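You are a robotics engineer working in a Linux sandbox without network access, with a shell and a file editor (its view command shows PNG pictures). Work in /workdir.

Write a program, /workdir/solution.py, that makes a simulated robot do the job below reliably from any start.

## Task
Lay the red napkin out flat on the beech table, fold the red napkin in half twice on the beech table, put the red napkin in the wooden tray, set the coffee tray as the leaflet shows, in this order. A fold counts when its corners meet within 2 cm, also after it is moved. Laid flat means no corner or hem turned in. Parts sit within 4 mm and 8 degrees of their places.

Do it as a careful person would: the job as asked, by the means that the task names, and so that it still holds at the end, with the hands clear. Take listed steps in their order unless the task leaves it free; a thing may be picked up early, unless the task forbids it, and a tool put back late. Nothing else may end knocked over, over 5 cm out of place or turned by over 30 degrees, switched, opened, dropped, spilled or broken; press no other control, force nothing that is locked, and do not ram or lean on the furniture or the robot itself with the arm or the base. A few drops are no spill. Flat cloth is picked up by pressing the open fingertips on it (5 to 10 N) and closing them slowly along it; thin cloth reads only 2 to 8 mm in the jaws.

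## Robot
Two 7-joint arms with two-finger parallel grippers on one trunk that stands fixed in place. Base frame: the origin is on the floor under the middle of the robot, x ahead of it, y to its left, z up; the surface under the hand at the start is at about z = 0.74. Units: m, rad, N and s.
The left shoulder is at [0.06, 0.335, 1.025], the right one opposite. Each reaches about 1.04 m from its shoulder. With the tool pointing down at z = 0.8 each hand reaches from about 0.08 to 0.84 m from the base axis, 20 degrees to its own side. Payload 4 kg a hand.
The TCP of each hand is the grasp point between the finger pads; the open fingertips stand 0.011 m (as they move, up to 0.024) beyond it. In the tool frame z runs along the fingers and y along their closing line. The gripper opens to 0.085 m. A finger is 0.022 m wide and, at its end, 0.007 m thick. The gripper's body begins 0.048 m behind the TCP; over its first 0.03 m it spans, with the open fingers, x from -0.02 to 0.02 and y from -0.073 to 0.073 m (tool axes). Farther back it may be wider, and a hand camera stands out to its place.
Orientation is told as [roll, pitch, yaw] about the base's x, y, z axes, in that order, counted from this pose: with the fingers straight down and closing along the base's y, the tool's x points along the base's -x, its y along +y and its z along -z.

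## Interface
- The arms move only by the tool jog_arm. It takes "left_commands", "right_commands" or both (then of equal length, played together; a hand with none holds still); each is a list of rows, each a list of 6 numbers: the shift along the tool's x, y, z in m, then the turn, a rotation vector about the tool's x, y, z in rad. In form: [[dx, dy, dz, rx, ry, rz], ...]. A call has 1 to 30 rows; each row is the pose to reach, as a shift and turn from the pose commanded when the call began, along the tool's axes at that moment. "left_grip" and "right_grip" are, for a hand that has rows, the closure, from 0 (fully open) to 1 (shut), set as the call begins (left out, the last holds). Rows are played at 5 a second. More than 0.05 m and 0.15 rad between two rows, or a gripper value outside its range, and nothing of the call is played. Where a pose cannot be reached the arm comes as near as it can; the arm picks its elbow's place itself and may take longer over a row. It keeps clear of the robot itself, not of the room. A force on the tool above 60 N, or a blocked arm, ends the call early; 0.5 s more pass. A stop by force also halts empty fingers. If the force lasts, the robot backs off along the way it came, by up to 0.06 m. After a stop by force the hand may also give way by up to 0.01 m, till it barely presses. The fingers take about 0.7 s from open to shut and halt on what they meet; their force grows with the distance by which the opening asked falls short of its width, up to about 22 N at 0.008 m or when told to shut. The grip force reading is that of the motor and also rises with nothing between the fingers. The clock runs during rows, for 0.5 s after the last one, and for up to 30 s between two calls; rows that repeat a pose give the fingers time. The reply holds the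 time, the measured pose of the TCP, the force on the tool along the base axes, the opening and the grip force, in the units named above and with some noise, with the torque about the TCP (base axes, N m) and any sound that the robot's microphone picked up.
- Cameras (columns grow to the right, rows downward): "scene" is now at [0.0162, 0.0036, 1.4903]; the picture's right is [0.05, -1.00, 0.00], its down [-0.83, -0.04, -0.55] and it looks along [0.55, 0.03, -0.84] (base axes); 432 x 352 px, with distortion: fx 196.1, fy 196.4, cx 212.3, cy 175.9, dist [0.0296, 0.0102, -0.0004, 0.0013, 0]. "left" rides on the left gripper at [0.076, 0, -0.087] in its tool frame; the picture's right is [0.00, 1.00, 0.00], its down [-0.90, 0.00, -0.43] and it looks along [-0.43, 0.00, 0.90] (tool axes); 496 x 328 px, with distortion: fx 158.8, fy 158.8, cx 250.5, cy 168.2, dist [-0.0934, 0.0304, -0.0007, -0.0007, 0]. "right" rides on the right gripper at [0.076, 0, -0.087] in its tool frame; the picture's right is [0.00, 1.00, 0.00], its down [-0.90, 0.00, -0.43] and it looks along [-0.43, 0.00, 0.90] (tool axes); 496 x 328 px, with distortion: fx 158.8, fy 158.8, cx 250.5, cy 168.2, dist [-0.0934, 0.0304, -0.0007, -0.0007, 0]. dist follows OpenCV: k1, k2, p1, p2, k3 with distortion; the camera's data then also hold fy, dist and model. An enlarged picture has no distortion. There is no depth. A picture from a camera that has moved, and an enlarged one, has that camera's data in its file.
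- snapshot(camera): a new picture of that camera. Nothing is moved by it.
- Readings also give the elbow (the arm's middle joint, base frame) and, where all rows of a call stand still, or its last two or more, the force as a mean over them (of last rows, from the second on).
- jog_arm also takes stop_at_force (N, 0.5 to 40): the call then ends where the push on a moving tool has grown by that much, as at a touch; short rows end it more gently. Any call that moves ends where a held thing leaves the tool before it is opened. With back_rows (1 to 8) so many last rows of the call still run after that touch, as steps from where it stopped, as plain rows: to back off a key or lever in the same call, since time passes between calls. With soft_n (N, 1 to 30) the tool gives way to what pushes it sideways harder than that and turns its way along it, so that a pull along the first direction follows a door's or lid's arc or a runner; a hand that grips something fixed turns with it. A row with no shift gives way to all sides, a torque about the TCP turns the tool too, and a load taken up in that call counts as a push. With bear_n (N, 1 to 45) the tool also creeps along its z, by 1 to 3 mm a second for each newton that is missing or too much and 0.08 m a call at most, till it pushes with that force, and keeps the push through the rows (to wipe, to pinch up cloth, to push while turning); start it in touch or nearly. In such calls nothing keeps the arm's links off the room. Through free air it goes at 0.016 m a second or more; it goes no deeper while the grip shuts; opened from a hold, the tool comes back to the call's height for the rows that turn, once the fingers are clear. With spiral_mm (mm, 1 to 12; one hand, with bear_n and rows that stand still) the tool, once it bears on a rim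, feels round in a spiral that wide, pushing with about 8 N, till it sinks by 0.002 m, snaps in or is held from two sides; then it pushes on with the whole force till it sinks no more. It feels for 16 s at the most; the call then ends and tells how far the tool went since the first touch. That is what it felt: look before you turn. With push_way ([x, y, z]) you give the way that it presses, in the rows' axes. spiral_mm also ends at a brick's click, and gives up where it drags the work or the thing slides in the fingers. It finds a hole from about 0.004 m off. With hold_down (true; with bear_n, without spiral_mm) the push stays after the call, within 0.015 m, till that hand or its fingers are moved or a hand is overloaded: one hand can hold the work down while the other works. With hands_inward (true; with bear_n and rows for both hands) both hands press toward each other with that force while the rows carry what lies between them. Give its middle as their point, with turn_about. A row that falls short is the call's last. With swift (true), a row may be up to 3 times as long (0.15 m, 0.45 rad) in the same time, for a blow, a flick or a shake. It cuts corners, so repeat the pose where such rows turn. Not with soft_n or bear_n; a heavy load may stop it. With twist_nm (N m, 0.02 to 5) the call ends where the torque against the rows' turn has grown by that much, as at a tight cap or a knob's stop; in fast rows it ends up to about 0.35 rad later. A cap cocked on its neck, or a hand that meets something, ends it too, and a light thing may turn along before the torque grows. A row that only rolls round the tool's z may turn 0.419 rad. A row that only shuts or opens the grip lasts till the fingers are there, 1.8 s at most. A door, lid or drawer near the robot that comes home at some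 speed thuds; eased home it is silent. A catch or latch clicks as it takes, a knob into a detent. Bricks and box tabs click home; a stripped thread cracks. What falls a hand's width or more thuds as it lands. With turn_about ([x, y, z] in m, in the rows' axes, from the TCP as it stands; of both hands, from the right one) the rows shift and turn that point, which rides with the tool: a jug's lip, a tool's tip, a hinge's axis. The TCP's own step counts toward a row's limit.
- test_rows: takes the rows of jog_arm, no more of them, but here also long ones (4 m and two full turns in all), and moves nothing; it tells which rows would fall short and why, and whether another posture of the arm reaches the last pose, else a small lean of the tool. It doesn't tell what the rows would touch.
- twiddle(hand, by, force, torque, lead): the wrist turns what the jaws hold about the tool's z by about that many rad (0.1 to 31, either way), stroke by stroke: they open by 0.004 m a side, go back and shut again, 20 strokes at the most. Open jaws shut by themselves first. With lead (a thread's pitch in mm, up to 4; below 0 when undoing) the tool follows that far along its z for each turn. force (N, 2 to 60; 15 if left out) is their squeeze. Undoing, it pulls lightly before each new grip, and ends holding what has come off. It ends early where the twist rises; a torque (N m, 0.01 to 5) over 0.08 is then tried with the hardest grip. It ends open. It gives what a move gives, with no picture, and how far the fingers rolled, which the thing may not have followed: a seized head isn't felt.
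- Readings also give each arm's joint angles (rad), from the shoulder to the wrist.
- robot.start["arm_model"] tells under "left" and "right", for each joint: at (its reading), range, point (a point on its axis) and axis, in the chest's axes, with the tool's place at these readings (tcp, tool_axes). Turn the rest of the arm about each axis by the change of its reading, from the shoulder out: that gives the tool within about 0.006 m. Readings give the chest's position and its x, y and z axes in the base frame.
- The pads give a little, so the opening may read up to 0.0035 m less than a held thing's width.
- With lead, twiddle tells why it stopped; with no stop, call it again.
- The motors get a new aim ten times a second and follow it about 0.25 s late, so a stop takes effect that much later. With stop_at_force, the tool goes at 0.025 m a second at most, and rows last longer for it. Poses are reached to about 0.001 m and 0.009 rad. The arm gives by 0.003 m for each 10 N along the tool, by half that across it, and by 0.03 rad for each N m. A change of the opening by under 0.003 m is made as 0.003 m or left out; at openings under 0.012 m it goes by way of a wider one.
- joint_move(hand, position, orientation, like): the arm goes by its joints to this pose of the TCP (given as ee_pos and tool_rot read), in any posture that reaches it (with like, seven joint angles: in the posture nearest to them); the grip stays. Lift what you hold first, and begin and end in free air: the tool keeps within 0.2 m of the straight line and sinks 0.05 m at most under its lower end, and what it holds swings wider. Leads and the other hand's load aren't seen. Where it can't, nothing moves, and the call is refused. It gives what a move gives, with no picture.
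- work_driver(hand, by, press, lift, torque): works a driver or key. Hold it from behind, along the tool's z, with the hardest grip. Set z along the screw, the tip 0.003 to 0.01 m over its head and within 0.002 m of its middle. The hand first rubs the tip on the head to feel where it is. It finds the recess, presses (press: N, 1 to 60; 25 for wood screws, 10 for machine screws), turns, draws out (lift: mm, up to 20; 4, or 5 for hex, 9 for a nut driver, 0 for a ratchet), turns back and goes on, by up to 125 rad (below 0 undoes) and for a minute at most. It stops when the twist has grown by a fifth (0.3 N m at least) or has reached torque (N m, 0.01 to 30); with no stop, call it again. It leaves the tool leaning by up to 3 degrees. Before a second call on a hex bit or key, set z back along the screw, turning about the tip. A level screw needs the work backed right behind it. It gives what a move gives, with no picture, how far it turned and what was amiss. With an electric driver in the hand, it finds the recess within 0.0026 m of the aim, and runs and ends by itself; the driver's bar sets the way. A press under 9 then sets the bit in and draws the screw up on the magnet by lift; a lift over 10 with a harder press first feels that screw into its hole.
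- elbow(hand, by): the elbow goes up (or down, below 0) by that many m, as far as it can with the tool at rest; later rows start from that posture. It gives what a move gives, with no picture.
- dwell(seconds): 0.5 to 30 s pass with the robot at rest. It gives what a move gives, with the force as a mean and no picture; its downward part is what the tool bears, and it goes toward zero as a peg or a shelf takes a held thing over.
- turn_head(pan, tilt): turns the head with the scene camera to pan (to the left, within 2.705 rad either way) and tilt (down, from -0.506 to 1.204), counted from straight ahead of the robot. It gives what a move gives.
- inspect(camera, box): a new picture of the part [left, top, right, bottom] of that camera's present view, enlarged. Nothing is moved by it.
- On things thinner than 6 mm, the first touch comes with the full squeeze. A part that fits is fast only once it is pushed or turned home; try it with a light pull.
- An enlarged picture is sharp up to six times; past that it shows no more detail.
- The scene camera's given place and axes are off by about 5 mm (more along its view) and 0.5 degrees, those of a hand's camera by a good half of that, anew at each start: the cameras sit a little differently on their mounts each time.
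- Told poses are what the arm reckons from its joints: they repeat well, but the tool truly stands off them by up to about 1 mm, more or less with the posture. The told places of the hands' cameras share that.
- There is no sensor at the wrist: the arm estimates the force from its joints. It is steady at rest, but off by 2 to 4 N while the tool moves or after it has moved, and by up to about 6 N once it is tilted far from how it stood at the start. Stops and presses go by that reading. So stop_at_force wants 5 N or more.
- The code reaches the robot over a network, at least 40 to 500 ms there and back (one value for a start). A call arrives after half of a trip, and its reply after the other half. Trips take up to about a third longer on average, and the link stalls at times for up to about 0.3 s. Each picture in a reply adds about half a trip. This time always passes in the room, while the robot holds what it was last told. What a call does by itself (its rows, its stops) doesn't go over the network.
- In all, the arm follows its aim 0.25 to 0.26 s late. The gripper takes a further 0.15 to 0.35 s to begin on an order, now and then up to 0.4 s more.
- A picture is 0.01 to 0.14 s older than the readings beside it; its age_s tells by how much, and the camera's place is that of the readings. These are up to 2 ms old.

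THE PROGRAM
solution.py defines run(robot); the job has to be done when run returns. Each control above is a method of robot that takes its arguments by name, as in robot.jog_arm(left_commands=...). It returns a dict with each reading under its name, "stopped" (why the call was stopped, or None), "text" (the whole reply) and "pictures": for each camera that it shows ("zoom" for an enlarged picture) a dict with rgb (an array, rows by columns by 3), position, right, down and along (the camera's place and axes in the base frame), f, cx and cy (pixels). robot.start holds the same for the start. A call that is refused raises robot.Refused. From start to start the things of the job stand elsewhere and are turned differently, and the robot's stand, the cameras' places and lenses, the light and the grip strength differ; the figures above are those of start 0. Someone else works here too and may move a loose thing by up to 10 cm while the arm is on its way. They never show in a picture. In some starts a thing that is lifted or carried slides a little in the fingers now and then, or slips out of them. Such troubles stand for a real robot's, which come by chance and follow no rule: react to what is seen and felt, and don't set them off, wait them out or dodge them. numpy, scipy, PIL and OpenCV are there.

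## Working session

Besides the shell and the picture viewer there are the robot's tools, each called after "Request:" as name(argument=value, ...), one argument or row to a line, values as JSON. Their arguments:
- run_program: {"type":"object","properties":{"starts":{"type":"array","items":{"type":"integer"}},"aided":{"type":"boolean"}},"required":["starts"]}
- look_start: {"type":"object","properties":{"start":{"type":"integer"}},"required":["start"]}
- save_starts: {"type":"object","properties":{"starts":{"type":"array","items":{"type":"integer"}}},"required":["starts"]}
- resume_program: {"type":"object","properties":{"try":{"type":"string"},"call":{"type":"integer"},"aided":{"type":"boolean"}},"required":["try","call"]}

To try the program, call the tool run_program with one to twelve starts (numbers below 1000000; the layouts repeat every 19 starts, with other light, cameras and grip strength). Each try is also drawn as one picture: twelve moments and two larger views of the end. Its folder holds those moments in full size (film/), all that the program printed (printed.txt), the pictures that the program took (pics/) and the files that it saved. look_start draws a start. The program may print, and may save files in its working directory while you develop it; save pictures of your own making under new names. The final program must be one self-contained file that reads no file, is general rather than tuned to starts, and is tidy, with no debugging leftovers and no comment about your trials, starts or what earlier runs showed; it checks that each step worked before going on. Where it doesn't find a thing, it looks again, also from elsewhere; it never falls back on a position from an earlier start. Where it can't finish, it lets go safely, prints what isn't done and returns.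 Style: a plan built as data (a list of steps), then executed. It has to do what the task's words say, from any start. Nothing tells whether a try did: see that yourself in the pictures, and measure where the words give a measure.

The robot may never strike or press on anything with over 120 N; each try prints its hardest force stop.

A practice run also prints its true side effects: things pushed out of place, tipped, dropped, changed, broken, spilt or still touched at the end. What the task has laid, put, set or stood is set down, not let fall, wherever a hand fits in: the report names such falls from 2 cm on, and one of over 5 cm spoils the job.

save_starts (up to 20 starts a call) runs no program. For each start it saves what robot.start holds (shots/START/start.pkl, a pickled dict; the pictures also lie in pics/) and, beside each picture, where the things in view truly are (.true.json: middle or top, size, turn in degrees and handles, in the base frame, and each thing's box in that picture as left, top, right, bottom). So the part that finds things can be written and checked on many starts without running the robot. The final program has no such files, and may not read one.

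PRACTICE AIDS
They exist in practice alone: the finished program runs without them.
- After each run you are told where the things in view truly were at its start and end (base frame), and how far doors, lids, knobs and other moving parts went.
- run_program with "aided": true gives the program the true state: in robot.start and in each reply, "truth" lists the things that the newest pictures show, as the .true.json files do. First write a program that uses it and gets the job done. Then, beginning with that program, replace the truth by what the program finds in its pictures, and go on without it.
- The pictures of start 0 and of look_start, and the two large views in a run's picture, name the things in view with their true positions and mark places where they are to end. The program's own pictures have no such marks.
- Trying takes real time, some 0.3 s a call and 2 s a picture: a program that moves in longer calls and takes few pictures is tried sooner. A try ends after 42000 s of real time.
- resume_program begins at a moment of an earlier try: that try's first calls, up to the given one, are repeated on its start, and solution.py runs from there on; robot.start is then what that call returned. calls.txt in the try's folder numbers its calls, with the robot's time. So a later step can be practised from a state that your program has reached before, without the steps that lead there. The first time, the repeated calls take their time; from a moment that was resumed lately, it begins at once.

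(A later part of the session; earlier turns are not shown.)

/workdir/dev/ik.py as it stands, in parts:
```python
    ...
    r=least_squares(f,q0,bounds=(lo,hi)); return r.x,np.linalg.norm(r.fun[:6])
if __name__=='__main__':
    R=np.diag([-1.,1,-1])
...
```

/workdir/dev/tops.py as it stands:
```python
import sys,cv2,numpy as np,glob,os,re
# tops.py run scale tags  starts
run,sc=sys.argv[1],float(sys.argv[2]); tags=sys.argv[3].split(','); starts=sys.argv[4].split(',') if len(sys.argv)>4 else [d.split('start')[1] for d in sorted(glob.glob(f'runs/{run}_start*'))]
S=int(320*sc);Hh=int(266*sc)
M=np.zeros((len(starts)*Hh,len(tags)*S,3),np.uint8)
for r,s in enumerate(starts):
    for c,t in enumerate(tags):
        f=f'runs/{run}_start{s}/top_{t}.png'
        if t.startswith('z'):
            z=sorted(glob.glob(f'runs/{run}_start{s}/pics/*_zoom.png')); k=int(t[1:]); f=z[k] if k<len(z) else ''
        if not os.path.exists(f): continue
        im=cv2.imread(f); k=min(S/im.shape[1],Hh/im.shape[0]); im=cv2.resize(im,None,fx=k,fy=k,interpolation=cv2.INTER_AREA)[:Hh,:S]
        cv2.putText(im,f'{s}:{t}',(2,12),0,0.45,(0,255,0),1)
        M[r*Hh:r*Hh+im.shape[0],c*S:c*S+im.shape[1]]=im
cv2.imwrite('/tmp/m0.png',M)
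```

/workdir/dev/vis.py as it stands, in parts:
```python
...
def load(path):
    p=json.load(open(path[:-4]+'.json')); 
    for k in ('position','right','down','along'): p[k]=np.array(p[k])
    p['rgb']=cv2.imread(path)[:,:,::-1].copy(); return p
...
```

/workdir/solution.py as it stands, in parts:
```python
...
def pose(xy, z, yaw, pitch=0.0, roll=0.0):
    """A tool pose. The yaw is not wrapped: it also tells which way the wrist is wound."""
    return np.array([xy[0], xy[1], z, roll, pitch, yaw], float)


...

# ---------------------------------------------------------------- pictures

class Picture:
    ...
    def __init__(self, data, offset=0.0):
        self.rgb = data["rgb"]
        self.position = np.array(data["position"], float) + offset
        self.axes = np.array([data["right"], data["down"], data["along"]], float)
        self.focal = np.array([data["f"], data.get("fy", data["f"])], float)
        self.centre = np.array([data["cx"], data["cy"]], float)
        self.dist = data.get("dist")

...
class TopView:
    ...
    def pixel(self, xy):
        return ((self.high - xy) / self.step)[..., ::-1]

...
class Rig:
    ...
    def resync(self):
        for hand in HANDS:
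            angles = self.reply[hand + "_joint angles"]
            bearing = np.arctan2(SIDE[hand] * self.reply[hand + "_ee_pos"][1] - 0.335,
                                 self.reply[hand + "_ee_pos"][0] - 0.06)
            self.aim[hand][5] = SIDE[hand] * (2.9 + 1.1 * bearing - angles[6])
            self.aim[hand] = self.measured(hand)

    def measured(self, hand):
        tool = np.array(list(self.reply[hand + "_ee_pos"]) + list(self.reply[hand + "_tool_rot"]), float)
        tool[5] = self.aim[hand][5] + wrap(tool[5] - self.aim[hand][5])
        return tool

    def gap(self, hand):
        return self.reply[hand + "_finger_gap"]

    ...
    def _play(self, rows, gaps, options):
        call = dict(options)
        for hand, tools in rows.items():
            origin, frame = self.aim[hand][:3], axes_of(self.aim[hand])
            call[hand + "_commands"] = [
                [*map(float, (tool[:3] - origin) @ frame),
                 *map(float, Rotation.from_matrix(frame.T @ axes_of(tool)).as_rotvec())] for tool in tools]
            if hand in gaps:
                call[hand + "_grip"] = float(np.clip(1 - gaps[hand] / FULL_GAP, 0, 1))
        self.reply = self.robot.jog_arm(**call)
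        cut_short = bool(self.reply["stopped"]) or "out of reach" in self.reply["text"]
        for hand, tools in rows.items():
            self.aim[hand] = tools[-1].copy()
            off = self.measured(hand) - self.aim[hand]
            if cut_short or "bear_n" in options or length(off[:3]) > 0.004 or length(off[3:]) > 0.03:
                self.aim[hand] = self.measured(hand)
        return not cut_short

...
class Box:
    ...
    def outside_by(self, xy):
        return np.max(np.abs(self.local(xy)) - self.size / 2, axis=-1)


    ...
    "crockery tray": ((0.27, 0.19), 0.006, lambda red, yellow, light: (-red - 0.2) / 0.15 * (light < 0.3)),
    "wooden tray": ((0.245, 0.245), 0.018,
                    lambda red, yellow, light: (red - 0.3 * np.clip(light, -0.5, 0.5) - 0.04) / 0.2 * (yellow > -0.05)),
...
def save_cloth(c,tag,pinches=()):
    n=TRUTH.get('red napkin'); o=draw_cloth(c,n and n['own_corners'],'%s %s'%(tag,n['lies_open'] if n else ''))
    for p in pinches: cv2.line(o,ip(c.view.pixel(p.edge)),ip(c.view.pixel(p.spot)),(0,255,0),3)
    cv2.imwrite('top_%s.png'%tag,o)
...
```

```bash
cd /workdir; cat > dev/mock.py <<'E'
"""kinematic mock with planar pictures: catches exceptions, row limits and reach faults"""
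import sys,os,json,glob,pickle,random,numpy as np,cv2
from scipy.spatial.transform import Rotation as Rot
os.makedirs('/tmp/mock',exist_ok=True); os.chdir('/tmp/mock'); open('log.txt','w').close()
S={}; exec(compile(open('/workdir/solution.py').read(),'/workdir/solution.py','exec'),S)
def loadp(path):
    p=json.load(open(path[:-4]+'.json')); p['rgb']=cv2.imread(path)[:,:,::-1].copy(); return p
class Refused(Exception): pass
class Mock:
    Refused=Refused
    def __init__(s,n,naps):
        s.start=pickle.load(open(f'/workdir/shots/{n}/start.pkl','rb')); s.st=dict(s.start); s.naps=naps; s.k=0
        s.T={t['name']:t for t in json.load(open(f'/workdir/shots/{n}/pics/000_scene.true.json'))['things']}
        s.v=S['TopView'](S['Picture'](s.start['pictures']['scene']),(0,-0.9),(1,0.9),0.001,0.748)
        s.bg=(s.v.rgb-4).copy(); W=s.T['wooden tray']; s.wm=S['Box'](W['centre'][:2],np.radians(W['yaw']),(0.26,0.26)).outside_by(s.v.xy)<0
        s.sprite=s.bg[s.wm]; s.wood=np.median(s.bg[(s.v.xy[...,0]>0.28)&(s.v.xy[...,0]<0.6)&(abs(s.v.xy[...,1])<0.5)],0)
        s.bg[s.wm]=s.wood; s.bg[np.linalg.norm(s.v.xy-s.T['red napkin']['centre'][:2],axis=-1)<0.15]=s.wood
        s.ws=np.zeros(2); s.hold=False; s.t=0
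        s.pose={h:(np.array(s.st[h+'_ee_pos']),S['axes_of'](np.r_[0,0,0,s.st[h+'_tool_rot']])) for h in('left','right')}
    def world(s):
        im=s.bg.copy(); r,c=np.nonzero(s.wm); im[r-int(s.ws[0]*1000),c-int(s.ws[1]*1000)]=s.sprite
        f=s.naps[s.k%len(s.naps)]; v=S['TopView'](S['Picture'](loadp(f)),(0.2,-0.2),(0.6,0.3)); c=S['Cloth'](v,v.xy[...,0]>0)
        r,q=np.nonzero(c.mask); d=(c.middle-[0.40,0.03])*1000; w=np.median(v.rgb[~c.mask],0)
        im[r+400+int(d[0]),q+600+int(d[1])]=(v.rgb[c.mask]-4)*s.wood/w
        return np.clip(im,0,255).astype(np.uint8)
    def reply(s):
        o=dict(s.st,stopped=None,text='',time=round(s.t,1)); o.pop('pictures',None)
        for h,(p,R) in s.pose.items(): o[h+'_ee_pos']=p.tolist(); o[h+'_tool_rot']=Rot.from_matrix(R@np.diag([-1,1,-1.])).as_euler('xyz').tolist()
        return o
    def jog_arm(s,**k):
        m=3 if k.get('swift') else 1
        assert not(k.get('swift') and 'bear_n' in k)
        for h in('left','right'):
            if h+'_commands' not in k: continue
            rows=np.array(k[h+'_commands']); assert 1<=len(rows)<=30; p,R=s.pose[h]; prev=np.zeros(6)
            for r in rows:
                assert np.linalg.norm(r[:3]-prev[:3])<=0.05*m,(r,prev); assert (Rot.from_rotvec(prev[3:]).inv()*Rot.from_rotvec(r[3:])).magnitude()<=0.15*m,(r,prev); prev=r
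                q=p+R@r[:3]; w=q-0.31*(R@Rot.from_rotvec(r[3:]).as_matrix())[:,2]; d=np.linalg.norm(w-[0.06,0.335*S['SIDE'][h],1.025])
                if not 0.245<d<0.72: print('reach',h,q.round(3),round(d,3))
            if h+'_grip' in k:
                g=0.085*(1-k[h+'_grip']); was=s.st[h+'_finger_gap']; s.hold=h=='left' and g==0 and was>0.045
                if g>0.02 and 0<was<0.002 and h=='left': s.k+=1
                s.st[h+'_finger_gap']=max(g,0.006 if s.hold else 0.0015)
            if s.hold and h=='left': s.ws+=(R@rows[-1,:3])[:2]
            s.pose[h]=(p+R@rows[-1,:3],R@Rot.from_rotvec(rows[-1,3:]).as_matrix())
        s.t+=len(rows)/5+0.7; return s.reply()
    def cam(s,c):
        d=dict(s.start['pictures'][c]); d['dist']=None
        if c!='scene':
            p,R=s.pose[c]; d.update(position=p+R@[.076,0,-.087],right=R@[0,1,0],down=R@[-.903,0,-.43],along=R@[-.43,0,.903])
        d['fy']=d['f']; return d
    def render(s,d,W,H):
        u,v=np.meshgrid(np.arange(W),np.arange(H)); ray=((u-d['cx'])/d['f'])[...,None]*d['right']+((v-d['cy'])/d['f'])[...,None]*d['down']+np.array(d['along'])
        X=d['position']+ray*((0.744-d['position'][2])/np.minimum(ray[...,2:],-1e-3))
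        d['rgb']=S['sample'](cv2.GaussianBlur(s.world(),(0,0),0.8),s.v.pixel(X[...,:2])); return d
    def snapshot(s,camera):
        d=s.cam(camera); H,W=d['rgb'].shape[:2]; return dict(s.reply(),pictures={camera:s.render(d,W,H)})
    def inspect(s,camera,box):
        d=s.cam(camera); H,W=d['rgb'].shape[:2]; k=min(W/(box[2]-box[0]),H/(box[3]-box[1]))
        d.update(f=d['f']*k,fy=d['f']*k,cx=(d['cx']-box[0])*k,cy=(d['cy']-box[1])*k)
        return dict(s.reply(),pictures={'zoom':s.render(d,int(k*(box[2]-box[0])),int(k*(box[3]-box[1])))})
    def turn_head(s,**k): return s.reply()
    def dwell(s,**k): return s.reply()
    def joint_move(s,hand,position,orientation,like=None):
        s.pose[hand]=(np.array(position),S['axes_of'](np.r_[0,0,0,orientation])); s.st[hand+'_joint angles']=like; return s.reply()
if __name__=='__main__':
    n=int(sys.argv[1]); naps=[glob.glob(f'/workdir/runs/{a}/pics/{b}_zoom.png')[0] for a,b in (x.split(':') for x in sys.argv[2:])]
    S['run'](Mock(n,naps))
E
ls runs/004_start4/pics | grep png | tr '\n' ' '; python3 dev/mock.py 0 004_start3:001 004_start14:011 004_start4:011 004_start12:011 004_start7:011; cut -c1-220 /tmp/mock/log.txt | grep -v '^#' 
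```

```text
000_left.png 000_right.png 000_scene.png 009_zoom.png 011_zoom.png 018_zoom.png 021_zoom.png 023_zoom.png 030_zoom.png 033_zoom.png 036_zoom.png 043_zoom.png 046_zoom.png 050_zoom.png Traceback (most recent call last):
  File "/workdir/dev/mock.py", line 67, in <module>
    n=int(sys.argv[1]); naps=[glob.glob(f'/workdir/runs/{a}/pics/{b}_zoom.png')[0] for a,b in (x.split(':') for x in sys.argv[2:])]
                              ~~~~~~~~~~~~~~~~~~~~~~~~~~~~~~~~~~~~~~~~~~~~~~~~~^^^
IndexError: list index out of range
```

```bash
cd /workdir; sed -i "s|naps=\[glob.glob(f'/workdir/runs/{a}/pics/{b}_zoom.png')\[0\]|naps=[sorted(glob.glob(f'/workdir/runs/{a}/pics/*_zoom.png'))[int(b)]|" dev/mock.py; python3 dev/mock.py 0 004_start3:0 004_start14:10 004_start4:10 004_start12:10 004_start7:10 004_start9:10; cut -c1-220 /tmp/mock/log.txt | grep -v '^#' 
```

```text
the napkin would not lie flat
ROOM 0.203 0.6419999999999999 {'crockery tray': ([0.517, -0.304], -78), 'wooden tray': ([0.397, 0.236], -120), 'leaflet': ([0.738, -0.051], -82), 'coffee tray': ([0.305, -0.268], -94)} [5.00000000e-03 5.55111512e-17 0.00
SIDES (np.float64(-0.13807275818671252), np.float64(0.2973237760728123))
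LOOK 01 call 17 t 15.0 area 0.196 hem 0.25 corners [] TRUE None None None
TAKE {'left': ('fold', [0.483, 0.019], -180, 180), 'right': ('fold', [0.31, 0.009], -24, -204)}
TOOK {'left': [-0.005, 0.001], 'right': [-0.006, 0.001]}
LOOK 02 call 32 t 38.2 area 0.617 hem 0.47 corners [([0.266, -0.071], 0.77, 1)] TRUE None None None
TAKE {'left': ('hem', [0.288, -0.056], 87, 87), 'right': ('hem', [0.475, -0.073], 93, -87)}
TOOK {'left': [0.0, 0.0], 'right': [0.0, -0.001]}
LOOK 03 call 45 t 58.8 area 0.292 hem 0.31 corners [([0.338, 0.086], 0.73, 0)] TRUE None None None
TAKE {'left': ('fold', [0.435, 0.156], -89, 91), 'right': ('fold', [0.468, -0.089], 126, -234)}
TOOK {'left': [-0.005, 0.001], 'right': [-0.003, 0.0]}
LOOK 04 call 59 t 80.9 area 0.340 hem 0.48 corners [([0.3, 0.041], 0.95, 0)] TRUE None None None
TAKE {'left': ('fold', [0.473, 0.156], -120, 240), 'right': ('fold', [0.479, -0.09], 86, -94)}
TOOK {'left': [-0.004, -0.001], 'right': [-0.008, -0.002]}
LOOK 05 call 73 t 103.0 area 0.230 hem 0.17 corners [([0.309, -0.008], 0.8, 1)] TRUE None None None
TAKE {'left': ('fold', [0.445, 0.165], -91, 269), 'right': ('fold', [0.339, -0.049], 64, -116)}
TOOK {'left': [-0.007, -0.001], 'right': [-0.009, 0.001]}
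LOOK 06 call 89 t 127.1 area 0.342 hem 0.55 corners [([0.346, -0.061], 0.94, 0)] TRUE None None None
```

Request:
run_program(
  starts=[0,1,2,3,5,8,9,10,11,13,16,17],
  aided=true,
)

```text
start 0: the program ran to its end; ended at 57 s after 42 calls; force stops 0; side effects: guest basket was pushed out of place; picture: runs/005_start0/film.png
truly, at the start (base frame, m): red napkin middle [0.348, 0.021, 0.762], its own corners [[0.337, 0.018, 0.741], [0.433, 0.04, 0.741], [0.354, 0.007, 0.788], [0.227, 0.003, 0.741]], 21% lying open; beech table top [0.6, 0.03, 0.74], turned -90.0 degrees; wooden tray inside top [0.395, 0.237, 0.745], turned -120.0 degrees; copper coffee tray middle [0.305, -0.269, 0.745], turned -94.0 degrees; coffee saucer middle [0.54, -0.227, 0.754], turned -78.0 degrees; small water tumbler middle [0.441, -0.219, 0.78], turned -78.0 degrees; brass sweet dish middle [0.462, -0.298, 0.757], turned -78.0 degrees; lemon cologne bottle middle [0.493, -0.353, 0.784], turned -78.0 degrees; guest cup middle [0.577, -0.352, 0.772], turned -78.0 degrees; domed dish lid middle [0.486, -0.415, 0.767], turned -78.0 degrees; crockery tray middle [0.52, -0.305, 0.744], turned -78.0 degrees; wooden tray middle [0.395, 0.237, 0.754], turned -120.0 degrees; coffee tray leaflet middle [0.74, -0.052, 0.873], turned -82.0 degrees
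truly, at the end (base frame, m): red napkin middle [0.348, 0.021, 0.762], its own corners [[0.337, 0.018, 0.741], [0.433, 0.04, 0.741], [0.354, 0.007, 0.788], [0.227, 0.003, 0.741]], 21% lying open; beech table top [0.6, 0.03, 0.74], turned -90.0 degrees; wooden tray inside top [0.396, 0.472, 0.745], turned -120.0 degrees; copper coffee tray middle [0.305, -0.269, 0.745], turned -94.0 degrees; coffee saucer middle [0.54, -0.227, 0.754], turned -78.0 degrees; small water tumbler middle [0.441, -0.219, 0.78], turned -78.0 degrees; brass sweet dish middle [0.462, -0.298, 0.757], turned -78.0 degrees; lemon cologne bottle middle [0.493, -0.353, 0.784], turned -78.0 degrees; guest cup middle [0.577, -0.352, 0.772], turned -78.0 degrees; domed dish lid middle [0.486, -0.415, 0.767], turned -78.0 degrees; wooden tray middle [0.396, 0.472, 0.754], turned -120.0 degrees; crockery tray middle [0.52, -0.305, 0.744], turned -78.0 degrees; coffee tray leaflet middle [0.74, -0.052, 0.873], turned -82.0 degrees
the napkin would not lie flat

start 1: the program ran to its end; ended at 65 s after 42 calls; force stops 0; side effects: guest basket was pushed out of place; picture: runs/005_start1/film.png
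truly, at the start (base frame, m): red napkin middle [0.346, 0.019, 0.76], its own corners [[0.354, 0.036, 0.74], [0.446, -0.009, 0.741], [0.328, 0.013, 0.792], [0.217, 0.081, 0.741]], 25% lying open; beech table top [0.6, 0.03, 0.74], turned -90.0 degrees; wooden tray inside top [0.362, 0.293, 0.745], turned -89.0 degrees; copper coffee tray middle [0.305, -0.273, 0.745], turned -94.0 degrees; coffee saucer middle [0.54, -0.227, 0.754], turned -78.0 degrees; small water tumbler middle [0.441, -0.218, 0.78], turned -78.0 degrees; brass sweet dish middle [0.462, -0.298, 0.757], turned -78.0 degrees; lemon cologne bottle middle [0.493, -0.353, 0.784], turned -78.0 degrees; guest cup middle [0.577, -0.352, 0.772], turned -78.0 degrees; domed dish lid middle [0.486, -0.414, 0.767], turned -78.0 degrees; crockery tray middle [0.52, -0.305, 0.744], turned -78.0 degrees; coffee tray leaflet middle [0.754, -0.041, 0.873], turned -79.0 degrees; wooden tray middle [0.362, 0.293, 0.754], turned -89.0 degrees
truly, at the end (base frame, m): red napkin middle [0.346, 0.019, 0.76], its own corners [[0.354, 0.036, 0.74], [0.446, -0.009, 0.741], [0.328, 0.013, 0.792], [0.217, 0.081, 0.741]], 25% lying open; beech table top [0.6, 0.03, 0.74], turned -90.0 degrees; wooden tray inside top [0.364, 0.491, 0.745], turned -88.0 degrees; copper coffee tray middle [0.305, -0.273, 0.745], turned -94.0 degrees; coffee saucer middle [0.54, -0.227, 0.754], turned -78.0 degrees; small water tumbler middle [0.441, -0.218, 0.78], turned -78.0 degrees; brass sweet dish middle [0.462, -0.298, 0.757], turned -78.0 degrees; lemon cologne bottle middle [0.493, -0.353, 0.784], turned -78.0 degrees; guest cup middle [0.577, -0.352, 0.772], turned -78.0 degrees; domed dish lid middle [0.486, -0.414, 0.767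], turned -78.0 degrees; wooden tray middle [0.364, 0.491, 0.754], turned -88.0 degrees; crockery tray middle [0.52, -0.305, 0.744], turned -78.0 degrees; coffee tray leaflet middle [0.754, -0.041, 0.873], turned -79.0 degrees
the napkin would not lie flat

start 2: the program crashed; ended at 4 s after 3 calls; force stops 0; side effects: none; picture: runs/005_start2/film.png
truly, at the start (base frame, m): red napkin middle [0.491, -0.089, 0.761], its own corners [[0.479, -0.089, 0.74], [0.573, -0.099, 0.746], [0.446, -0.112, 0.765], [0.361, -0.079, 0.741]], 21% lying open; beech table top [0.6, -0.07, 0.74], turned -90.0 degrees; wooden tray inside top [0.385, 0.294, 0.745], turned -91.0 degrees; copper coffee tray middle [0.302, -0.441, 0.745], turned -90.0 degrees; coffee saucer middle [0.54, -0.327, 0.754], turned -78.0 degrees; small water tumbler middle [0.441, -0.319, 0.78], turned -78.0 degrees; brass sweet dish middle [0.462, -0.398, 0.757], turned -78.0 degrees; lemon cologne bottle middle [0.493, -0.453, 0.784], turned -78.0 degrees; guest cup middle [0.577, -0.452, 0.772], turned -78.0 degrees; domed dish lid middle [0.486, -0.515, 0.767], turned -78.0 degrees; crockery tray middle [0.52, -0.405, 0.744], turned -78.0 degrees; coffee tray leaflet middle [0.657, -0.023, 0.873], turned -86.0 degrees; wooden tray middle [0.385, 0.294, 0.754], turned -91.0 degrees
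truly, at the end (base frame, m): red napkin middle [0.491, -0.089, 0.761], its own corners [[0.479, -0.089, 0.74], [0.573, -0.099, 0.746], [0.446, -0.112, 0.765], [0.361, -0.079, 0.741]], 21% lying open; beech table top [0.6, -0.07, 0.74], turned -90.0 degrees; wooden tray inside top [0.385, 0.294, 0.745], turned -91.0 degrees; copper coffee tray middle [0.302, -0.441, 0.745], turned -90.0 degrees; coffee saucer middle [0.54, -0.327, 0.754], turned -78.0 degrees; small water tumbler middle [0.441, -0.319, 0.78], turned -78.0 degrees; brass sweet dish middle [0.462, -0.398, 0.757], turned -78.0 degrees; lemon cologne bottle middle [0.493, -0.453, 0.784], turned -78.0 degrees; guest cup middle [0.577, -0.452, 0.772], turned -78.0 degrees; domed dish lid middle [0.486, -0.515, 0.767], turned -78.0 degrees; wooden tray middle [0.385, 0.294, 0.754], turned -91.0 degrees; crockery tray middle [0.52, -0.405, 0.744], turned -78.0 degrees
the coffee tray is not to be seen
Traceback (most recent call last):
  File "solution.py", line 922, in run
    survey(job); log('ROOM',job.room.front,job.room.left,{n:(r3(b.centre),round(np.degrees(b.yaw))) for n,b in job.room.things.items()},job.rig.offset['scene'])
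    ~~~~~~^^^^^
  File "solution.py", line 549, in survey
    job.room = room = Room(rig.snapshot("scene"))
                      ~~~~^^^^^^^^^^^^^^^^^^^^^^^
  File "solution.py", line 348, in __init__
    raise StepFailed(f"the {name} is not to be seen")
<run_path>.StepFailed: the coffee tray is not to be seen

During handling of the above exception, another exception occurred:

Traceback (most recent call last):
  File "solution.py", line 926, in run
    print(e); look_at_napkin(job)
              ~~~~~~~~~~~~~~^^^^^
  File "solution.py", line 895, in look_at_napkin
    c=_look(job); _PIC[0]+=1; _LAST['tag']='%02d'%_PIC[0]; n=TRUTH.get('red napkin') or {}
  File "solution.py", line 646, in look_at_napkin
    job.park_beside_strip()
    ~~~~~~~~~~~~~~~~~~~~~^^
  File "solution.py", line 537, in park_beside_strip
    right, left = self.room.free_sides()
                  ^^^^^^^^^^^^^^^^^^^^
AttributeError: 'NoneType' object has no attribute 'free_sides'

start 3: the program ran to its end; ended at 63 s after 42 calls; force stops 0; side effects: guest basket was pushed out of place; picture: runs/005_start3/film.png
truly, at the start (base frame, m): red napkin middle [0.48, -0.033, 0.764], its own corners [[0.466, -0.039, 0.741], [0.576, -0.016, 0.742], [0.507, -0.066, 0.787], [0.37, -0.054, 0.741]], 20% lying open; beech table top [0.65, -0.02, 0.74], turned -90.0 degrees; wooden tray inside top [0.512, 0.258, 0.745], turned -89.0 degrees; copper coffee tray middle [0.359, -0.357, 0.745], turned -88.0 degrees; coffee saucer middle [0.59, -0.277, 0.754], turned -78.0 degrees; small water tumbler middle [0.491, -0.269, 0.78], turned -78.0 degrees; brass sweet dish middle [0.512, -0.348, 0.757], turned -78.0 degrees; lemon cologne bottle middle [0.543, -0.403, 0.784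], turned -78.0 degrees; guest cup middle [0.666, -0.424, 0.772], turned -9.0 degrees; domed dish lid middle [0.536, -0.465, 0.767], turned -78.0 degrees; wooden tray middle [0.512, 0.258, 0.754], turned -89.0 degrees; coffee tray leaflet middle [0.766, 0.015, 0.873], turned -86.0 degrees; crockery tray middle [0.57, -0.355, 0.744], turned -78.0 degrees
truly, at the end (base frame, m): red napkin middle [0.48, -0.033, 0.764], its own corners [[0.466, -0.039, 0.741], [0.576, -0.016, 0.742], [0.507, -0.066, 0.787], [0.37, -0.054, 0.741]], 20% lying open; beech table top [0.65, -0.02, 0.74], turned -90.0 degrees; wooden tray inside top [0.514, 0.433, 0.745], turned -88.0 degrees; copper coffee tray middle [0.359, -0.357, 0.745], turned -88.0 degrees; coffee saucer middle [0.59, -0.277, 0.754], turned -78.0 degrees; small water tumbler middle [0.491, -0.269, 0.78], turned -78.0 degrees; brass sweet dish middle [0.512, -0.348, 0.757], turned -78.0 degrees; lemon cologne bottle middle [0.543, -0.403, 0.784], turned -78.0 degrees; guest cup middle [0.666, -0.424, 0.772], turned -9.0 degrees; domed dish lid middle [0.536, -0.465, 0.767], turned -78.0 degrees; wooden tray middle [0.514, 0.433, 0.754], turned -88.0 degrees; crockery tray middle [0.57, -0.355, 0.744], turned -78.0 degrees
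the napkin would not lie flat

start 5: the program ran to its end; ended at 148 s after 69 calls; force stops 0; side effects: guest basket was pushed out of place; picture: runs/005_start5/film.png
truly, at the start (base frame, m): red napkin middle [0.34, -0.109, 0.754], its own corners [[0.338, -0.097, 0.741], [0.453, -0.119, 0.748], [0.37, -0.1, 0.79], [0.215, -0.046, 0.741]], 24% lying open; beech table top [0.6, -0.12, 0.74], turned -90.0 degrees; wooden tray inside top [0.387, 0.171, 0.745], turned -62.0 degrees; copper coffee tray middle [0.32, -0.45, 0.745], turned -90.0 degrees; coffee saucer middle [0.54, -0.377, 0.754], turned -78.0 degrees; small water tumbler middle [0.441, -0.368, 0.78], turned -78.0 degrees; brass sweet dish middle [0.462, -0.448, 0.757], turned -78.0 degrees; lemon cologne bottle middle [0.493, -0.503, 0.784], turned -78.0 degrees; guest cup middle [0.605, -0.595, 0.768], turned 23.0 degrees; domed dish lid middle [0.589, -0.488, 0.767], turned 20.0 degrees; crockery tray middle [0.52, -0.455, 0.744], turned -78.0 degrees; wooden tray middle [0.387, 0.171, 0.754], turned -62.0 degrees; coffee tray leaflet middle [0.735, -0.209, 0.873], turned -82.0 degrees
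truly, at the end (base frame, m): red napkin middle [0.431, 0.049, 0.749], its own corners [[0.467, -0.022, 0.741], [0.457, 0.119, 0.741], [0.232, 0.097, 0.742], [0.391, 0.082, 0.741]], 34% lying open; beech table top [0.6, -0.12, 0.74], turned -90.0 degrees; wooden tray inside top [0.388, 0.324, 0.745], turned -62.0 degrees; copper coffee tray middle [0.32, -0.45, 0.745], turned -90.0 degrees; coffee saucer middle [0.54, -0.377, 0.754], turned -78.0 degrees; small water tumbler middle [0.441, -0.368, 0.78], turned -78.0 degrees; brass sweet dish middle [0.462, -0.448, 0.757], turned -78.0 degrees; lemon cologne bottle middle [0.493, -0.503, 0.784], turned -78.0 degrees; guest cup middle [0.605, -0.595, 0.768], turned 23.0 degrees; domed dish lid middle [0.589, -0.488, 0.767], turned 20.0 degrees; wooden tray middle [0.388, 0.324, 0.754], turned -62.0 degrees; crockery tray middle [0.52, -0.455, 0.744], turned -78.0 degrees; coffee tray leaflet middle [0.735, -0.209, 0.873], turned -82.0 degrees
the napkin would not lie flat

start 8: the program ran to its end; ended at 69 s after 43 calls; force stops 0; side effects: guest basket was pushed out of place; picture: runs/005_start8/film.png
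truly, at the start (base frame, m): red napkin middle [0.432, -0.078, 0.761], its own corners [[0.413, -0.092, 0.741], [0.522, -0.097, 0.742], [0.389, -0.096, 0.765], [0.337, -0.049, 0.741]], 18% lying open; beech table top [0.6, -0.07, 0.74], turned -90.0 degrees; wooden tray inside top [0.44, 0.253, 0.745], turned -85.0 degrees; copper coffee tray middle [0.292, -0.434, 0.745], turned -90.0 degrees; coffee saucer middle [0.54, -0.327, 0.754], turned -78.0 degrees; small water tumbler middle [0.441, -0.319, 0.78], turned -78.0 degrees; brass sweet dish middle [0.462, -0.398, 0.757], turned -78.0 degrees; lemon cologne bottle middle [0.493, -0.453, 0.784], turned -78.0 degrees; guest cup middle [0.622, -0.474, 0.776], turned 37.0 degrees; domed dish lid middle [0.486, -0.515, 0.767], turned -78.0 degrees; crockery tray middle [0.52, -0.405, 0.744], turned -78.0 degrees; wooden tray middle [0.44, 0.253, 0.754], turned -85.0 degrees; coffee tray leaflet middle [0.743, -0.138, 0.873], turned -102.0 degrees
truly, at the end (base frame, m): red napkin middle [0.432, -0.078, 0.761], its own corners [[0.413, -0.092, 0.741], [0.522, -0.097, 0.742], [0.389, -0.096, 0.765], [0.337, -0.049, 0.741]], 18% lying open; beech table top [0.6, -0.07, 0.74], turned -90.0 degrees; wooden tray inside top [0.44, 0.38, 0.745], turned -85.0 degrees; copper coffee tray middle [0.292, -0.434, 0.745], turned -90.0 degrees; coffee saucer middle [0.54, -0.327, 0.754], turned -78.0 degrees; small water tumbler middle [0.441, -0.319, 0.78], turned -78.0 degrees; brass sweet dish middle [0.462, -0.398, 0.757], turned -78.0 degrees; lemon cologne bottle middle [0.493, -0.453, 0.784], turned -78.0 degrees; guest cup middle [0.622, -0.474, 0.776], turned 37.0 degrees; domed dish lid middle [0.486, -0.515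, 0.767], turned -78.0 degrees; wooden tray middle [0.44, 0.38, 0.754], turned -85.0 degrees; crockery tray middle [0.52, -0.405, 0.744], turned -78.0 degrees; coffee tray leaflet middle [0.743, -0.138, 0.873], turned -102.0 degrees
the napkin would not lie flat

start 9: the program ran to its end; ended at 211 s after 92 calls; force stops 0; side effects: guest basket was pushed out of place; picture: runs/005_start9/film.png
truly, at the start (base frame, m): red napkin middle [0.361, -0.025, 0.759], its own corners [[0.367, -0.006, 0.741], [0.458, -0.035, 0.741], [0.347, -0.081, 0.755], [0.223, -0.006, 0.741]], 22% lying open; beech table top [0.6, 0.03, 0.74], turned -90.0 degrees; wooden tray inside top [0.412, 0.296, 0.745], turned -55.0 degrees; copper coffee tray middle [0.307, -0.33, 0.745], turned -87.0 degrees; coffee saucer middle [0.54, -0.227, 0.754], turned -78.0 degrees; small water tumbler middle [0.441, -0.219, 0.78], turned -78.0 degrees; brass sweet dish middle [0.462, -0.298, 0.757], turned -78.0 degrees; lemon cologne bottle middle [0.493, -0.353, 0.784], turned -78.0 degrees; guest cup middle [0.701, -0.339, 0.768], turned -13.0 degrees; domed dish lid middle [0.486, -0.415, 0.767], turned -78.0 degrees; crockery tray middle [0.52, -0.305, 0.744], turned -78.0 degrees; wooden tray middle [0.412, 0.296, 0.754], turned -55.0 degrees; coffee tray leaflet middle [0.738, 0.02, 0.873], turned -94.0 degrees
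truly, at the end (base frame, m): red napkin middle [0.538, 0.042, 0.745], its own corners [[0.577, 0.255, 0.742], [0.416, 0.043, 0.743], [0.545, -0.136, 0.741], [0.425, 0.02, 0.741]], 39% lying open; beech table top [0.6, 0.03, 0.74], turned -90.0 degrees; wooden tray inside top [0.414, 0.462, 0.745], turned -54.0 degrees; copper coffee tray middle [0.307, -0.33, 0.745], turned -87.0 degrees; coffee saucer middle [0.54, -0.227, 0.754], turned -78.0 degrees; small water tumbler middle [0.441, -0.219, 0.78], turned -78.0 degrees; brass sweet dish middle [0.462, -0.298, 0.757], turned -78.0 degrees; lemon cologne bottle middle [0.493, -0.353, 0.784], turned -78.0 degrees; guest cup middle [0.701, -0.339, 0.768], turned -13.0 degrees; domed dish lid middle [0.486, -0.415, 0.767], turned -78.0 degrees; wooden tray middle [0.414, 0.462, 0.754], turned -54.0 degrees; crockery tray middle [0.52, -0.305, 0.744], turned -78.0 degrees; coffee tray leaflet middle [0.738, 0.02, 0.873], turned -94.0 degrees
the napkin would not lie flat

start 10: the program ran to its end; ended at 153 s after 75 calls; force stops 0; side effects: guest basket was pushed out of place; picture: runs/005_start10/film.png
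truly, at the start (base frame, m): red napkin middle [0.419, -0.043, 0.756], its own corners [[0.399, -0.043, 0.74], [0.508, -0.057, 0.741], [0.383, -0.073, 0.745], [0.303, 0.003, 0.741]], 22% lying open; beech table top [0.6, -0.07, 0.74], turned -90.0 degrees; wooden tray inside top [0.471, 0.196, 0.745], turned -92.0 degrees; copper coffee tray middle [0.301, -0.406, 0.745], turned -90.0 degrees; coffee saucer middle [0.54, -0.327, 0.754], turned -78.0 degrees; small water tumbler middle [0.441, -0.319, 0.78], turned -78.0 degrees; brass sweet dish middle [0.462, -0.398, 0.757], turned -78.0 degrees; lemon cologne bottle middle [0.493, -0.453, 0.784], turned -78.0 degrees; guest cup middle [0.592, -0.465, 0.772], turned 113.0 degrees; domed dish lid middle [0.486, -0.515, 0.767], turned -78.0 degrees; wooden tray middle [0.471, 0.196, 0.754], turned -92.0 degrees; crockery tray middle [0.52, -0.405, 0.744], turned -78.0 degrees
truly, at the end (base frame, m): red napkin middle [0.531, 0.003, 0.744], its own corners [[0.547, 0.215, 0.741], [0.415, -0.034, 0.742], [0.563, -0.201, 0.741], [0.411, -0.002, 0.745]], 41% lying open; beech table top [0.6, -0.07, 0.74], turned -90.0 degrees; wooden tray inside top [0.471, 0.378, 0.745], turned -92.0 degrees; copper coffee tray middle [0.301, -0.406, 0.745], turned -90.0 degrees; coffee saucer middle [0.54, -0.327, 0.754], turned -78.0 degrees; small water tumbler middle [0.441, -0.319, 0.78], turned -78.0 degrees; brass sweet dish middle [0.462, -0.398, 0.757], turned -78.0 degrees; lemon cologne bottle middle [0.493, -0.453, 0.784], turned -78.0 degrees; guest cup middle [0.592, -0.465, 0.772], turned 113.0 degrees; domed dish lid middle [0.486, -0.515, 0.767], turned -78.0 degrees; wooden tray middle [0.471, 0.378, 0.754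], turned -92.0 degrees; crockery tray middle [0.52, -0.405, 0.744], turned -78.0 degrees; coffee tray leaflet middle [0.752, -0.107, 0.873], turned -96.0 degrees
the napkin would not lie flat

start 11: the program ran to its end; ended at 172 s after 87 calls; force stops 0; side effects: guest basket was pushed out of place; picture: runs/005_start11/film.png
truly, at the start (base frame, m): red napkin middle [0.459, -0.019, 0.762], its own corners [[0.443, -0.025, 0.741], [0.546, -0.038, 0.741], [0.467, -0.051, 0.786], [0.35, 0.019, 0.741]], 18% lying open; beech table top [0.6, 0.03, 0.74], turned -90.0 degrees; wooden tray inside top [0.405, 0.384, 0.745], turned -89.0 degrees; copper coffee tray middle [0.302, -0.274, 0.745], turned -89.0 degrees; coffee saucer middle [0.54, -0.227, 0.754], turned -78.0 degrees; small water tumbler middle [0.441, -0.219, 0.78], turned -78.0 degrees; brass sweet dish middle [0.462, -0.298, 0.757], turned -78.0 degrees; lemon cologne bottle middle [0.493, -0.353, 0.784], turned -78.0 degrees; guest cup middle [0.609, -0.355, 0.772], turned 36.0 degrees; domed dish lid middle [0.486, -0.415, 0.767], turned -78.0 degrees; crockery tray middle [0.52, -0.305, 0.744], turned -78.0 degrees; coffee tray leaflet middle [0.675, 0.103, 0.873], turned -94.0 degrees; wooden tray middle [0.405, 0.384, 0.754], turned -89.0 degrees
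truly, at the end (base frame, m): red napkin middle [0.365, 0.056, 0.742], its own corners [[0.231, -0.092, 0.749], [0.22, 0.197, 0.741], [0.513, 0.197, 0.744], [0.502, -0.093, 0.741]], 94% lying open; beech table top [0.6, 0.03, 0.74], turned -90.0 degrees; wooden tray inside top [0.407, 0.471, 0.745], turned -88.0 degrees; copper coffee tray middle [0.302, -0.274, 0.745], turned -89.0 degrees; coffee saucer middle [0.54, -0.227, 0.754], turned -78.0 degrees; small water tumbler middle [0.441, -0.219, 0.78], turned -78.0 degrees; brass sweet dish middle [0.462, -0.298, 0.757], turned -78.0 degrees; lemon cologne bottle middle [0.493, -0.353, 0.784], turned -78.0 degrees; guest cup middle [0.609, -0.355, 0.772], turned 36.0 degrees; domed dish lid middle [0.486, -0.415, 0.767], turned -78.0 degrees; wooden tray middle [0.407, 0.471, 0.754], turned -88.0 degrees; crockery tray middle [0.52, -0.305, 0.744], turned -78.0 degrees; coffee tray leaflet middle [0.675, 0.103, 0.873], turned -94.0 degrees
the napkin would not lie flat

start 13: the program ran to its end; ended at 98 s after 51 calls; force stops 0; side effects: guest basket was pushed out of place; picture: runs/005_start13/film.png
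truly, at the start (base frame, m): red napkin middle [0.415, 0.04, 0.762], its own corners [[0.423, 0.049, 0.741], [0.529, 0.017, 0.741], [0.375, -0.003, 0.775], [0.283, 0.09, 0.741]], 24% lying open; beech table top [0.65, -0.02, 0.74], turned -90.0 degrees; wooden tray inside top [0.489, 0.235, 0.745], turned -81.0 degrees; copper coffee tray middle [0.359, -0.357, 0.745], turned -89.0 degrees; coffee saucer middle [0.59, -0.277, 0.754], turned -78.0 degrees; small water tumbler middle [0.491, -0.268, 0.78], turned -78.0 degrees; brass sweet dish middle [0.512, -0.348, 0.757], turned -78.0 degrees; lemon cologne bottle middle [0.543, -0.403, 0.784], turned -78.0 degrees; guest cup middle [0.627, -0.402, 0.772], turned -78.0 degrees; domed dish lid middle [0.536, -0.464, 0.767], turned -78.0 degrees; crockery tray middle [0.57, -0.355, 0.744], turned -78.0 degrees; wooden tray middle [0.489, 0.235, 0.754], turned -81.0 degrees; coffee tray leaflet middle [0.802, -0.088, 0.873], turned -88.0 degrees
truly, at the end (base frame, m): red napkin middle [0.478, -0.158, 0.75], its own corners [[0.387, -0.152, 0.742], [0.534, -0.193, 0.741], [0.396, -0.129, 0.743], [0.316, -0.12, 0.742]], 30% lying open; beech table top [0.65, -0.02, 0.74], turned -90.0 degrees; wooden tray inside top [0.49, 0.43, 0.745], turned -81.0 degrees; copper coffee tray middle [0.359, -0.357, 0.745], turned -89.0 degrees; coffee saucer middle [0.59, -0.277, 0.754], turned -78.0 degrees; small water tumbler middle [0.491, -0.268, 0.78], turned -78.0 degrees; brass sweet dish middle [0.512, -0.348, 0.757], turned -78.0 degrees; lemon cologne bottle middle [0.543, -0.403, 0.784], turned -78.0 degrees; guest cup middle [0.627, -0.402, 0.772], turned -78.0 degrees; domed dish lid middle [0.536, -0.464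, 0.767], turned -78.0 degrees; wooden tray middle [0.49, 0.43, 0.754], turned -81.0 degrees; crockery tray middle [0.57, -0.355, 0.744], turned -78.0 degrees
the napkin would not lie flat

start 16: the program ran to its end; ended at 196 s after 88 calls; force stops 0; side effects: guest basket was pushed out of place; picture: runs/005_start16/film.png
truly, at the start (base frame, m): red napkin middle [0.426, -0.048, 0.758], its own corners [[0.416, -0.039, 0.741], [0.531, -0.052, 0.742], [0.465, -0.033, 0.767], [0.311, 0.015, 0.742]], 25% lying open; beech table top [0.65, -0.02, 0.74], turned -90.0 degrees; wooden tray inside top [0.441, 0.217, 0.745], turned -104.0 degrees; copper coffee tray middle [0.342, -0.355, 0.745], turned -91.0 degrees; coffee saucer middle [0.564, -0.243, 0.757], turned 92.0 degrees; small water tumbler middle [0.491, -0.269, 0.78], turned -78.0 degrees; brass sweet dish middle [0.512, -0.348, 0.757], turned -78.0 degrees; lemon cologne bottle middle [0.543, -0.403, 0.784], turned -78.0 degrees; guest cup middle [0.627, -0.402, 0.772], turned -78.0 degrees; domed dish lid middle [0.536, -0.464, 0.767], turned -78.0 degrees; crockery tray middle [0.57, -0.355, 0.744], turned -78.0 degrees; wooden tray middle [0.441, 0.217, 0.754], turned -104.0 degrees; coffee tray leaflet middle [0.808, -0.052, 0.873], turned -100.0 degrees
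truly, at the end (base frame, m): red napkin middle [0.466, -0.145, 0.747], its own corners [[0.392, -0.134, 0.741], [0.648, -0.186, 0.76], [0.396, -0.16, 0.741], [0.285, -0.187, 0.741]], 36% lying open; beech table top [0.65, -0.02, 0.74], turned -90.0 degrees; wooden tray inside top [0.441, 0.443, 0.745], turned -104.0 degrees; copper coffee tray middle [0.342, -0.355, 0.745], turned -91.0 degrees; coffee saucer middle [0.553, -0.246, 0.754], turned 93.0 degrees; small water tumbler middle [0.48, -0.27, 0.78], turned -74.0 degrees; brass sweet dish middle [0.506, -0.347, 0.757], turned -75.0 degrees; lemon cologne bottle middle [0.54, -0.4, 0.784], turned -75.0 degrees; guest cup middle [0.623, -0.393, 0.772], turned -74.0 degrees; domed dish lid middle [0.537, -0.462, 0.767], turned -74.0 degrees; wooden tray middle [0.441, 0.443, 0.754], turned -104.0 degrees; crockery tray middle [0.564, -0.351, 0.744], turned -75.0 degrees
the napkin would not lie flat

start 17: the program ran to its end; ended at 189 s after 88 calls; force stops 0; side effects: guest basket was pushed out of place; picture: runs/005_start17/film.png
truly, at the start (base frame, m): red napkin middle [0.445, -0.069, 0.757], its own corners [[0.455, -0.05, 0.741], [0.56, -0.061, 0.741], [0.465, -0.117, 0.78], [0.316, -0.015, 0.741]], 26% lying open; beech table top [0.65, -0.02, 0.74], turned -90.0 degrees; wooden tray inside top [0.484, 0.227, 0.745], turned -120.0 degrees; copper coffee tray middle [0.356, -0.328, 0.745], turned -91.0 degrees; coffee saucer middle [0.59, -0.277, 0.754], turned -78.0 degrees; small water tumbler middle [0.491, -0.269, 0.78], turned -78.0 degrees; brass sweet dish middle [0.512, -0.348, 0.757], turned -78.0 degrees; lemon cologne bottle middle [0.543, -0.403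, 0.784], turned -78.0 degrees; guest cup middle [0.662, -0.409, 0.772], turned -20.0 degrees; domed dish lid middle [0.536, -0.465, 0.767], turned -78.0 degrees; wooden tray middle [0.484, 0.227, 0.754], turned -120.0 degrees; crockery tray middle [0.57, -0.355, 0.744], turned -78.0 degrees; coffee tray leaflet middle [0.792, -0.078, 0.873], turned -93.0 degrees
truly, at the end (base frame, m): red napkin middle [0.472, 0.098, 0.745], its own corners [[0.565, 0.073, 0.741], [0.543, 0.162, 0.779], [0.266, 0.149, 0.748], [0.534, 0.228, 0.744]], 50% lying open; beech table top [0.65, -0.02, 0.74], turned -90.0 degrees; wooden tray inside top [0.485, 0.419, 0.745], turned -120.0 degrees; copper coffee tray middle [0.356, -0.328, 0.745], turned -91.0 degrees; coffee saucer middle [0.59, -0.277, 0.754], turned -78.0 degrees; small water tumbler middle [0.491, -0.269, 0.78], turned -78.0 degrees; brass sweet dish middle [0.512, -0.348, 0.757], turned -78.0 degrees; lemon cologne bottle middle [0.543, -0.403, 0.784], turned -78.0 degrees; guest cup middle [0.662, -0.409, 0.772], turned -20.0 degrees; domed dish lid middle [0.536, -0.465, 0.767], turned -78.0 degrees; wooden tray middle [0.485, 0.419, 0.754], turned -120.0 degrees; crockery tray middle [0.57, -0.355, 0.744], turned -78.0 degrees
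the napkin would not lie flat
```

```bash
cd /workdir; cut -c1-260 runs/005_start0/log.txt | sed -n '1,32p'; python3 dev/tops.py 005 0.95 01,02,03,04,05,06 5,9,10,11,13,16,17
```

```text
#1 turn  {'pan': 0.0, 'tilt': 1.0} t 1.1 
#2 jog_ 5 {'swift': True} t 2.9  L [0.419, 0.4, 1.08] [0.0, 0.0, 1.57] F[-0.0, 1.0, 1.0] gap 0.0851 R [0.419, -0.45, 1.08] [-0.0, 0.0, -1.57] F[2.0, -0.0, -1.0] gap 0.0851
#3 snapshot scene
#4 jog_ 3 {'swift': True} t 5.0  L [0.388, 0.292, 1.06] [0.0, -0.0, 1.57] F[-0.0, 0.0, -1.0] gap 0.0851
#5 snapshot left
#6 snapshot scene
ROOM 0.20800000000000002 0.6485 {'crockery tray': ([0.526, -0.306], -78), 'wooden tray': ([0.398, 0.235], -120), 'leaflet': ([0.747, -0.049], -82), 'coffee tray': ([0.314, -0.265], -96)} [0.01   0.0025 0.    ]
#7 jog_ 4 {'swift': True, 'left_grip': 0.41} t 7.2  L [0.456, 0.334, 1.026] [0.0, 0.0, 2.61] F[-0.0, -1.0, -0.0] gap 0.0505
#8 snapshot left
#9 jog_ 6 {} t 9.4  L [0.457, 0.335, 0.776] [0.0, -0.0, 2.61] F[0.0, 0.0, 1.0] gap 0.0505
#10 jog_ 1 {'left_grip': 1.0} t 11.1  L [0.456, 0.335, 0.776] [0.0, 0.0, 2.61] F[-0.0, 0.0, 1.0] gap 0.0061
#11 jog_ 9 {} t 13.5  L [0.457, 0.572, 0.776] [0.0, 0.0, 2.61] F[-0.0, -0.0, -1.0] gap 0.0061
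#12 jog_ 1 {'left_grip': 0.53} t 14.9  L [0.457, 0.571, 0.776] [0.0, 0.0, 2.61] F[0.0, -1.0, -1.0] gap 0.0399
#13 jog_ 2 {} t 16.1  L [0.457, 0.572, 0.857] [0.0, 0.0, 2.61] F[1.0, -0.0, -1.0] gap 0.0399
#14 jog_ 4 {'swift': True} t 17.8  L [0.398, 0.531, 1.06] [0.0, -0.0, 1.57] F[2.0, 1.0, -1.0] gap 0.0399
#15 snapshot left
SIDES (np.float64(-0.13334512833389178), np.float64(0.30305395676645364))
#16 jog_ 5 {'swift': True} t 20.0  L [0.419, 0.363, 1.02] [0.0, -0.0, 1.57] F[0.0, 0.0, -0.0] gap 0.0399 R [0.42, -0.193, 1.02] [-0.0, -0.0, -1.57] F[0.0, 2.0, 0.0] gap 0.0851
#17 inspect scene
LOOK 01 call 17 t 20.0 area 0.214 hem 0.28 corners [] TRUE 0.21 0.807 [[0.337, 0.018, 0.741], [0.433, 0.04, 0.741], [0.354, 0.007, 0.788], [0.227, 0.003, 0.741]]
TAKE {'left': ('fold', [0.441, 0.008], 173, 173), 'right': ('fold', [0.251, 0.017], -18, -198)}
#18 jog_ 7 {'swift': True, 'left_grip': 0.65, 'right_grip': 0.65} t 23.9  L [0.441, 0.008, 0.87] [0.0, -0.0, 3.01] F[-0.0, -0.0, -0.0] gap 0.03 R [0.251, 0.017, 0.87] [0.0, -0.0, 2.83] F[-1.0, 2.0, 1.0] gap 0.03
#19 snapshot left
#20 snapshot right
TOOK None
#21 jog_ 7 {'swift': True} t 27.5  L [0.42, 0.364, 1.02] [0.0, 0.0, 1.57] F[1.0, -1.0, -0.0] gap 0.03 R [0.42, -0.193, 1.02] [0.0, -0.0, -1.57] F[-3.0, 1.0, -1.0] gap 0.03
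#22 inspect scene
LOOK 02 call 22 t 27.5 area 0.214 hem 0.28 corners [] TRUE 0.21 0.807 [[0.337, 0.018, 0.741], [0.433, 0.04, 0.741], [0.354, 0.007, 0.788], [0.227, 0.003, 0.741]]
TAKE {'left': ('fold', [0.441, 0.008], 175, 175), 'right': ('fold', [0.251, 0.017], -18, -198)}
#23 jog_ 7 {'swift': True, 'left_grip': 0.65, 'right_grip': 0.65} t 31.3  L [0.441, 0.008, 0.87] [0.0, 0.0, 3.05] F[1.0, 1.0, 1.0] gap 0.03 R [0.251, 0.018, 0.87] [0.0, 0.0, 2.82] F[-1.0, 0.0, 1.0] gap 0.03
#24 snapshot left
#25 snapshot right
```

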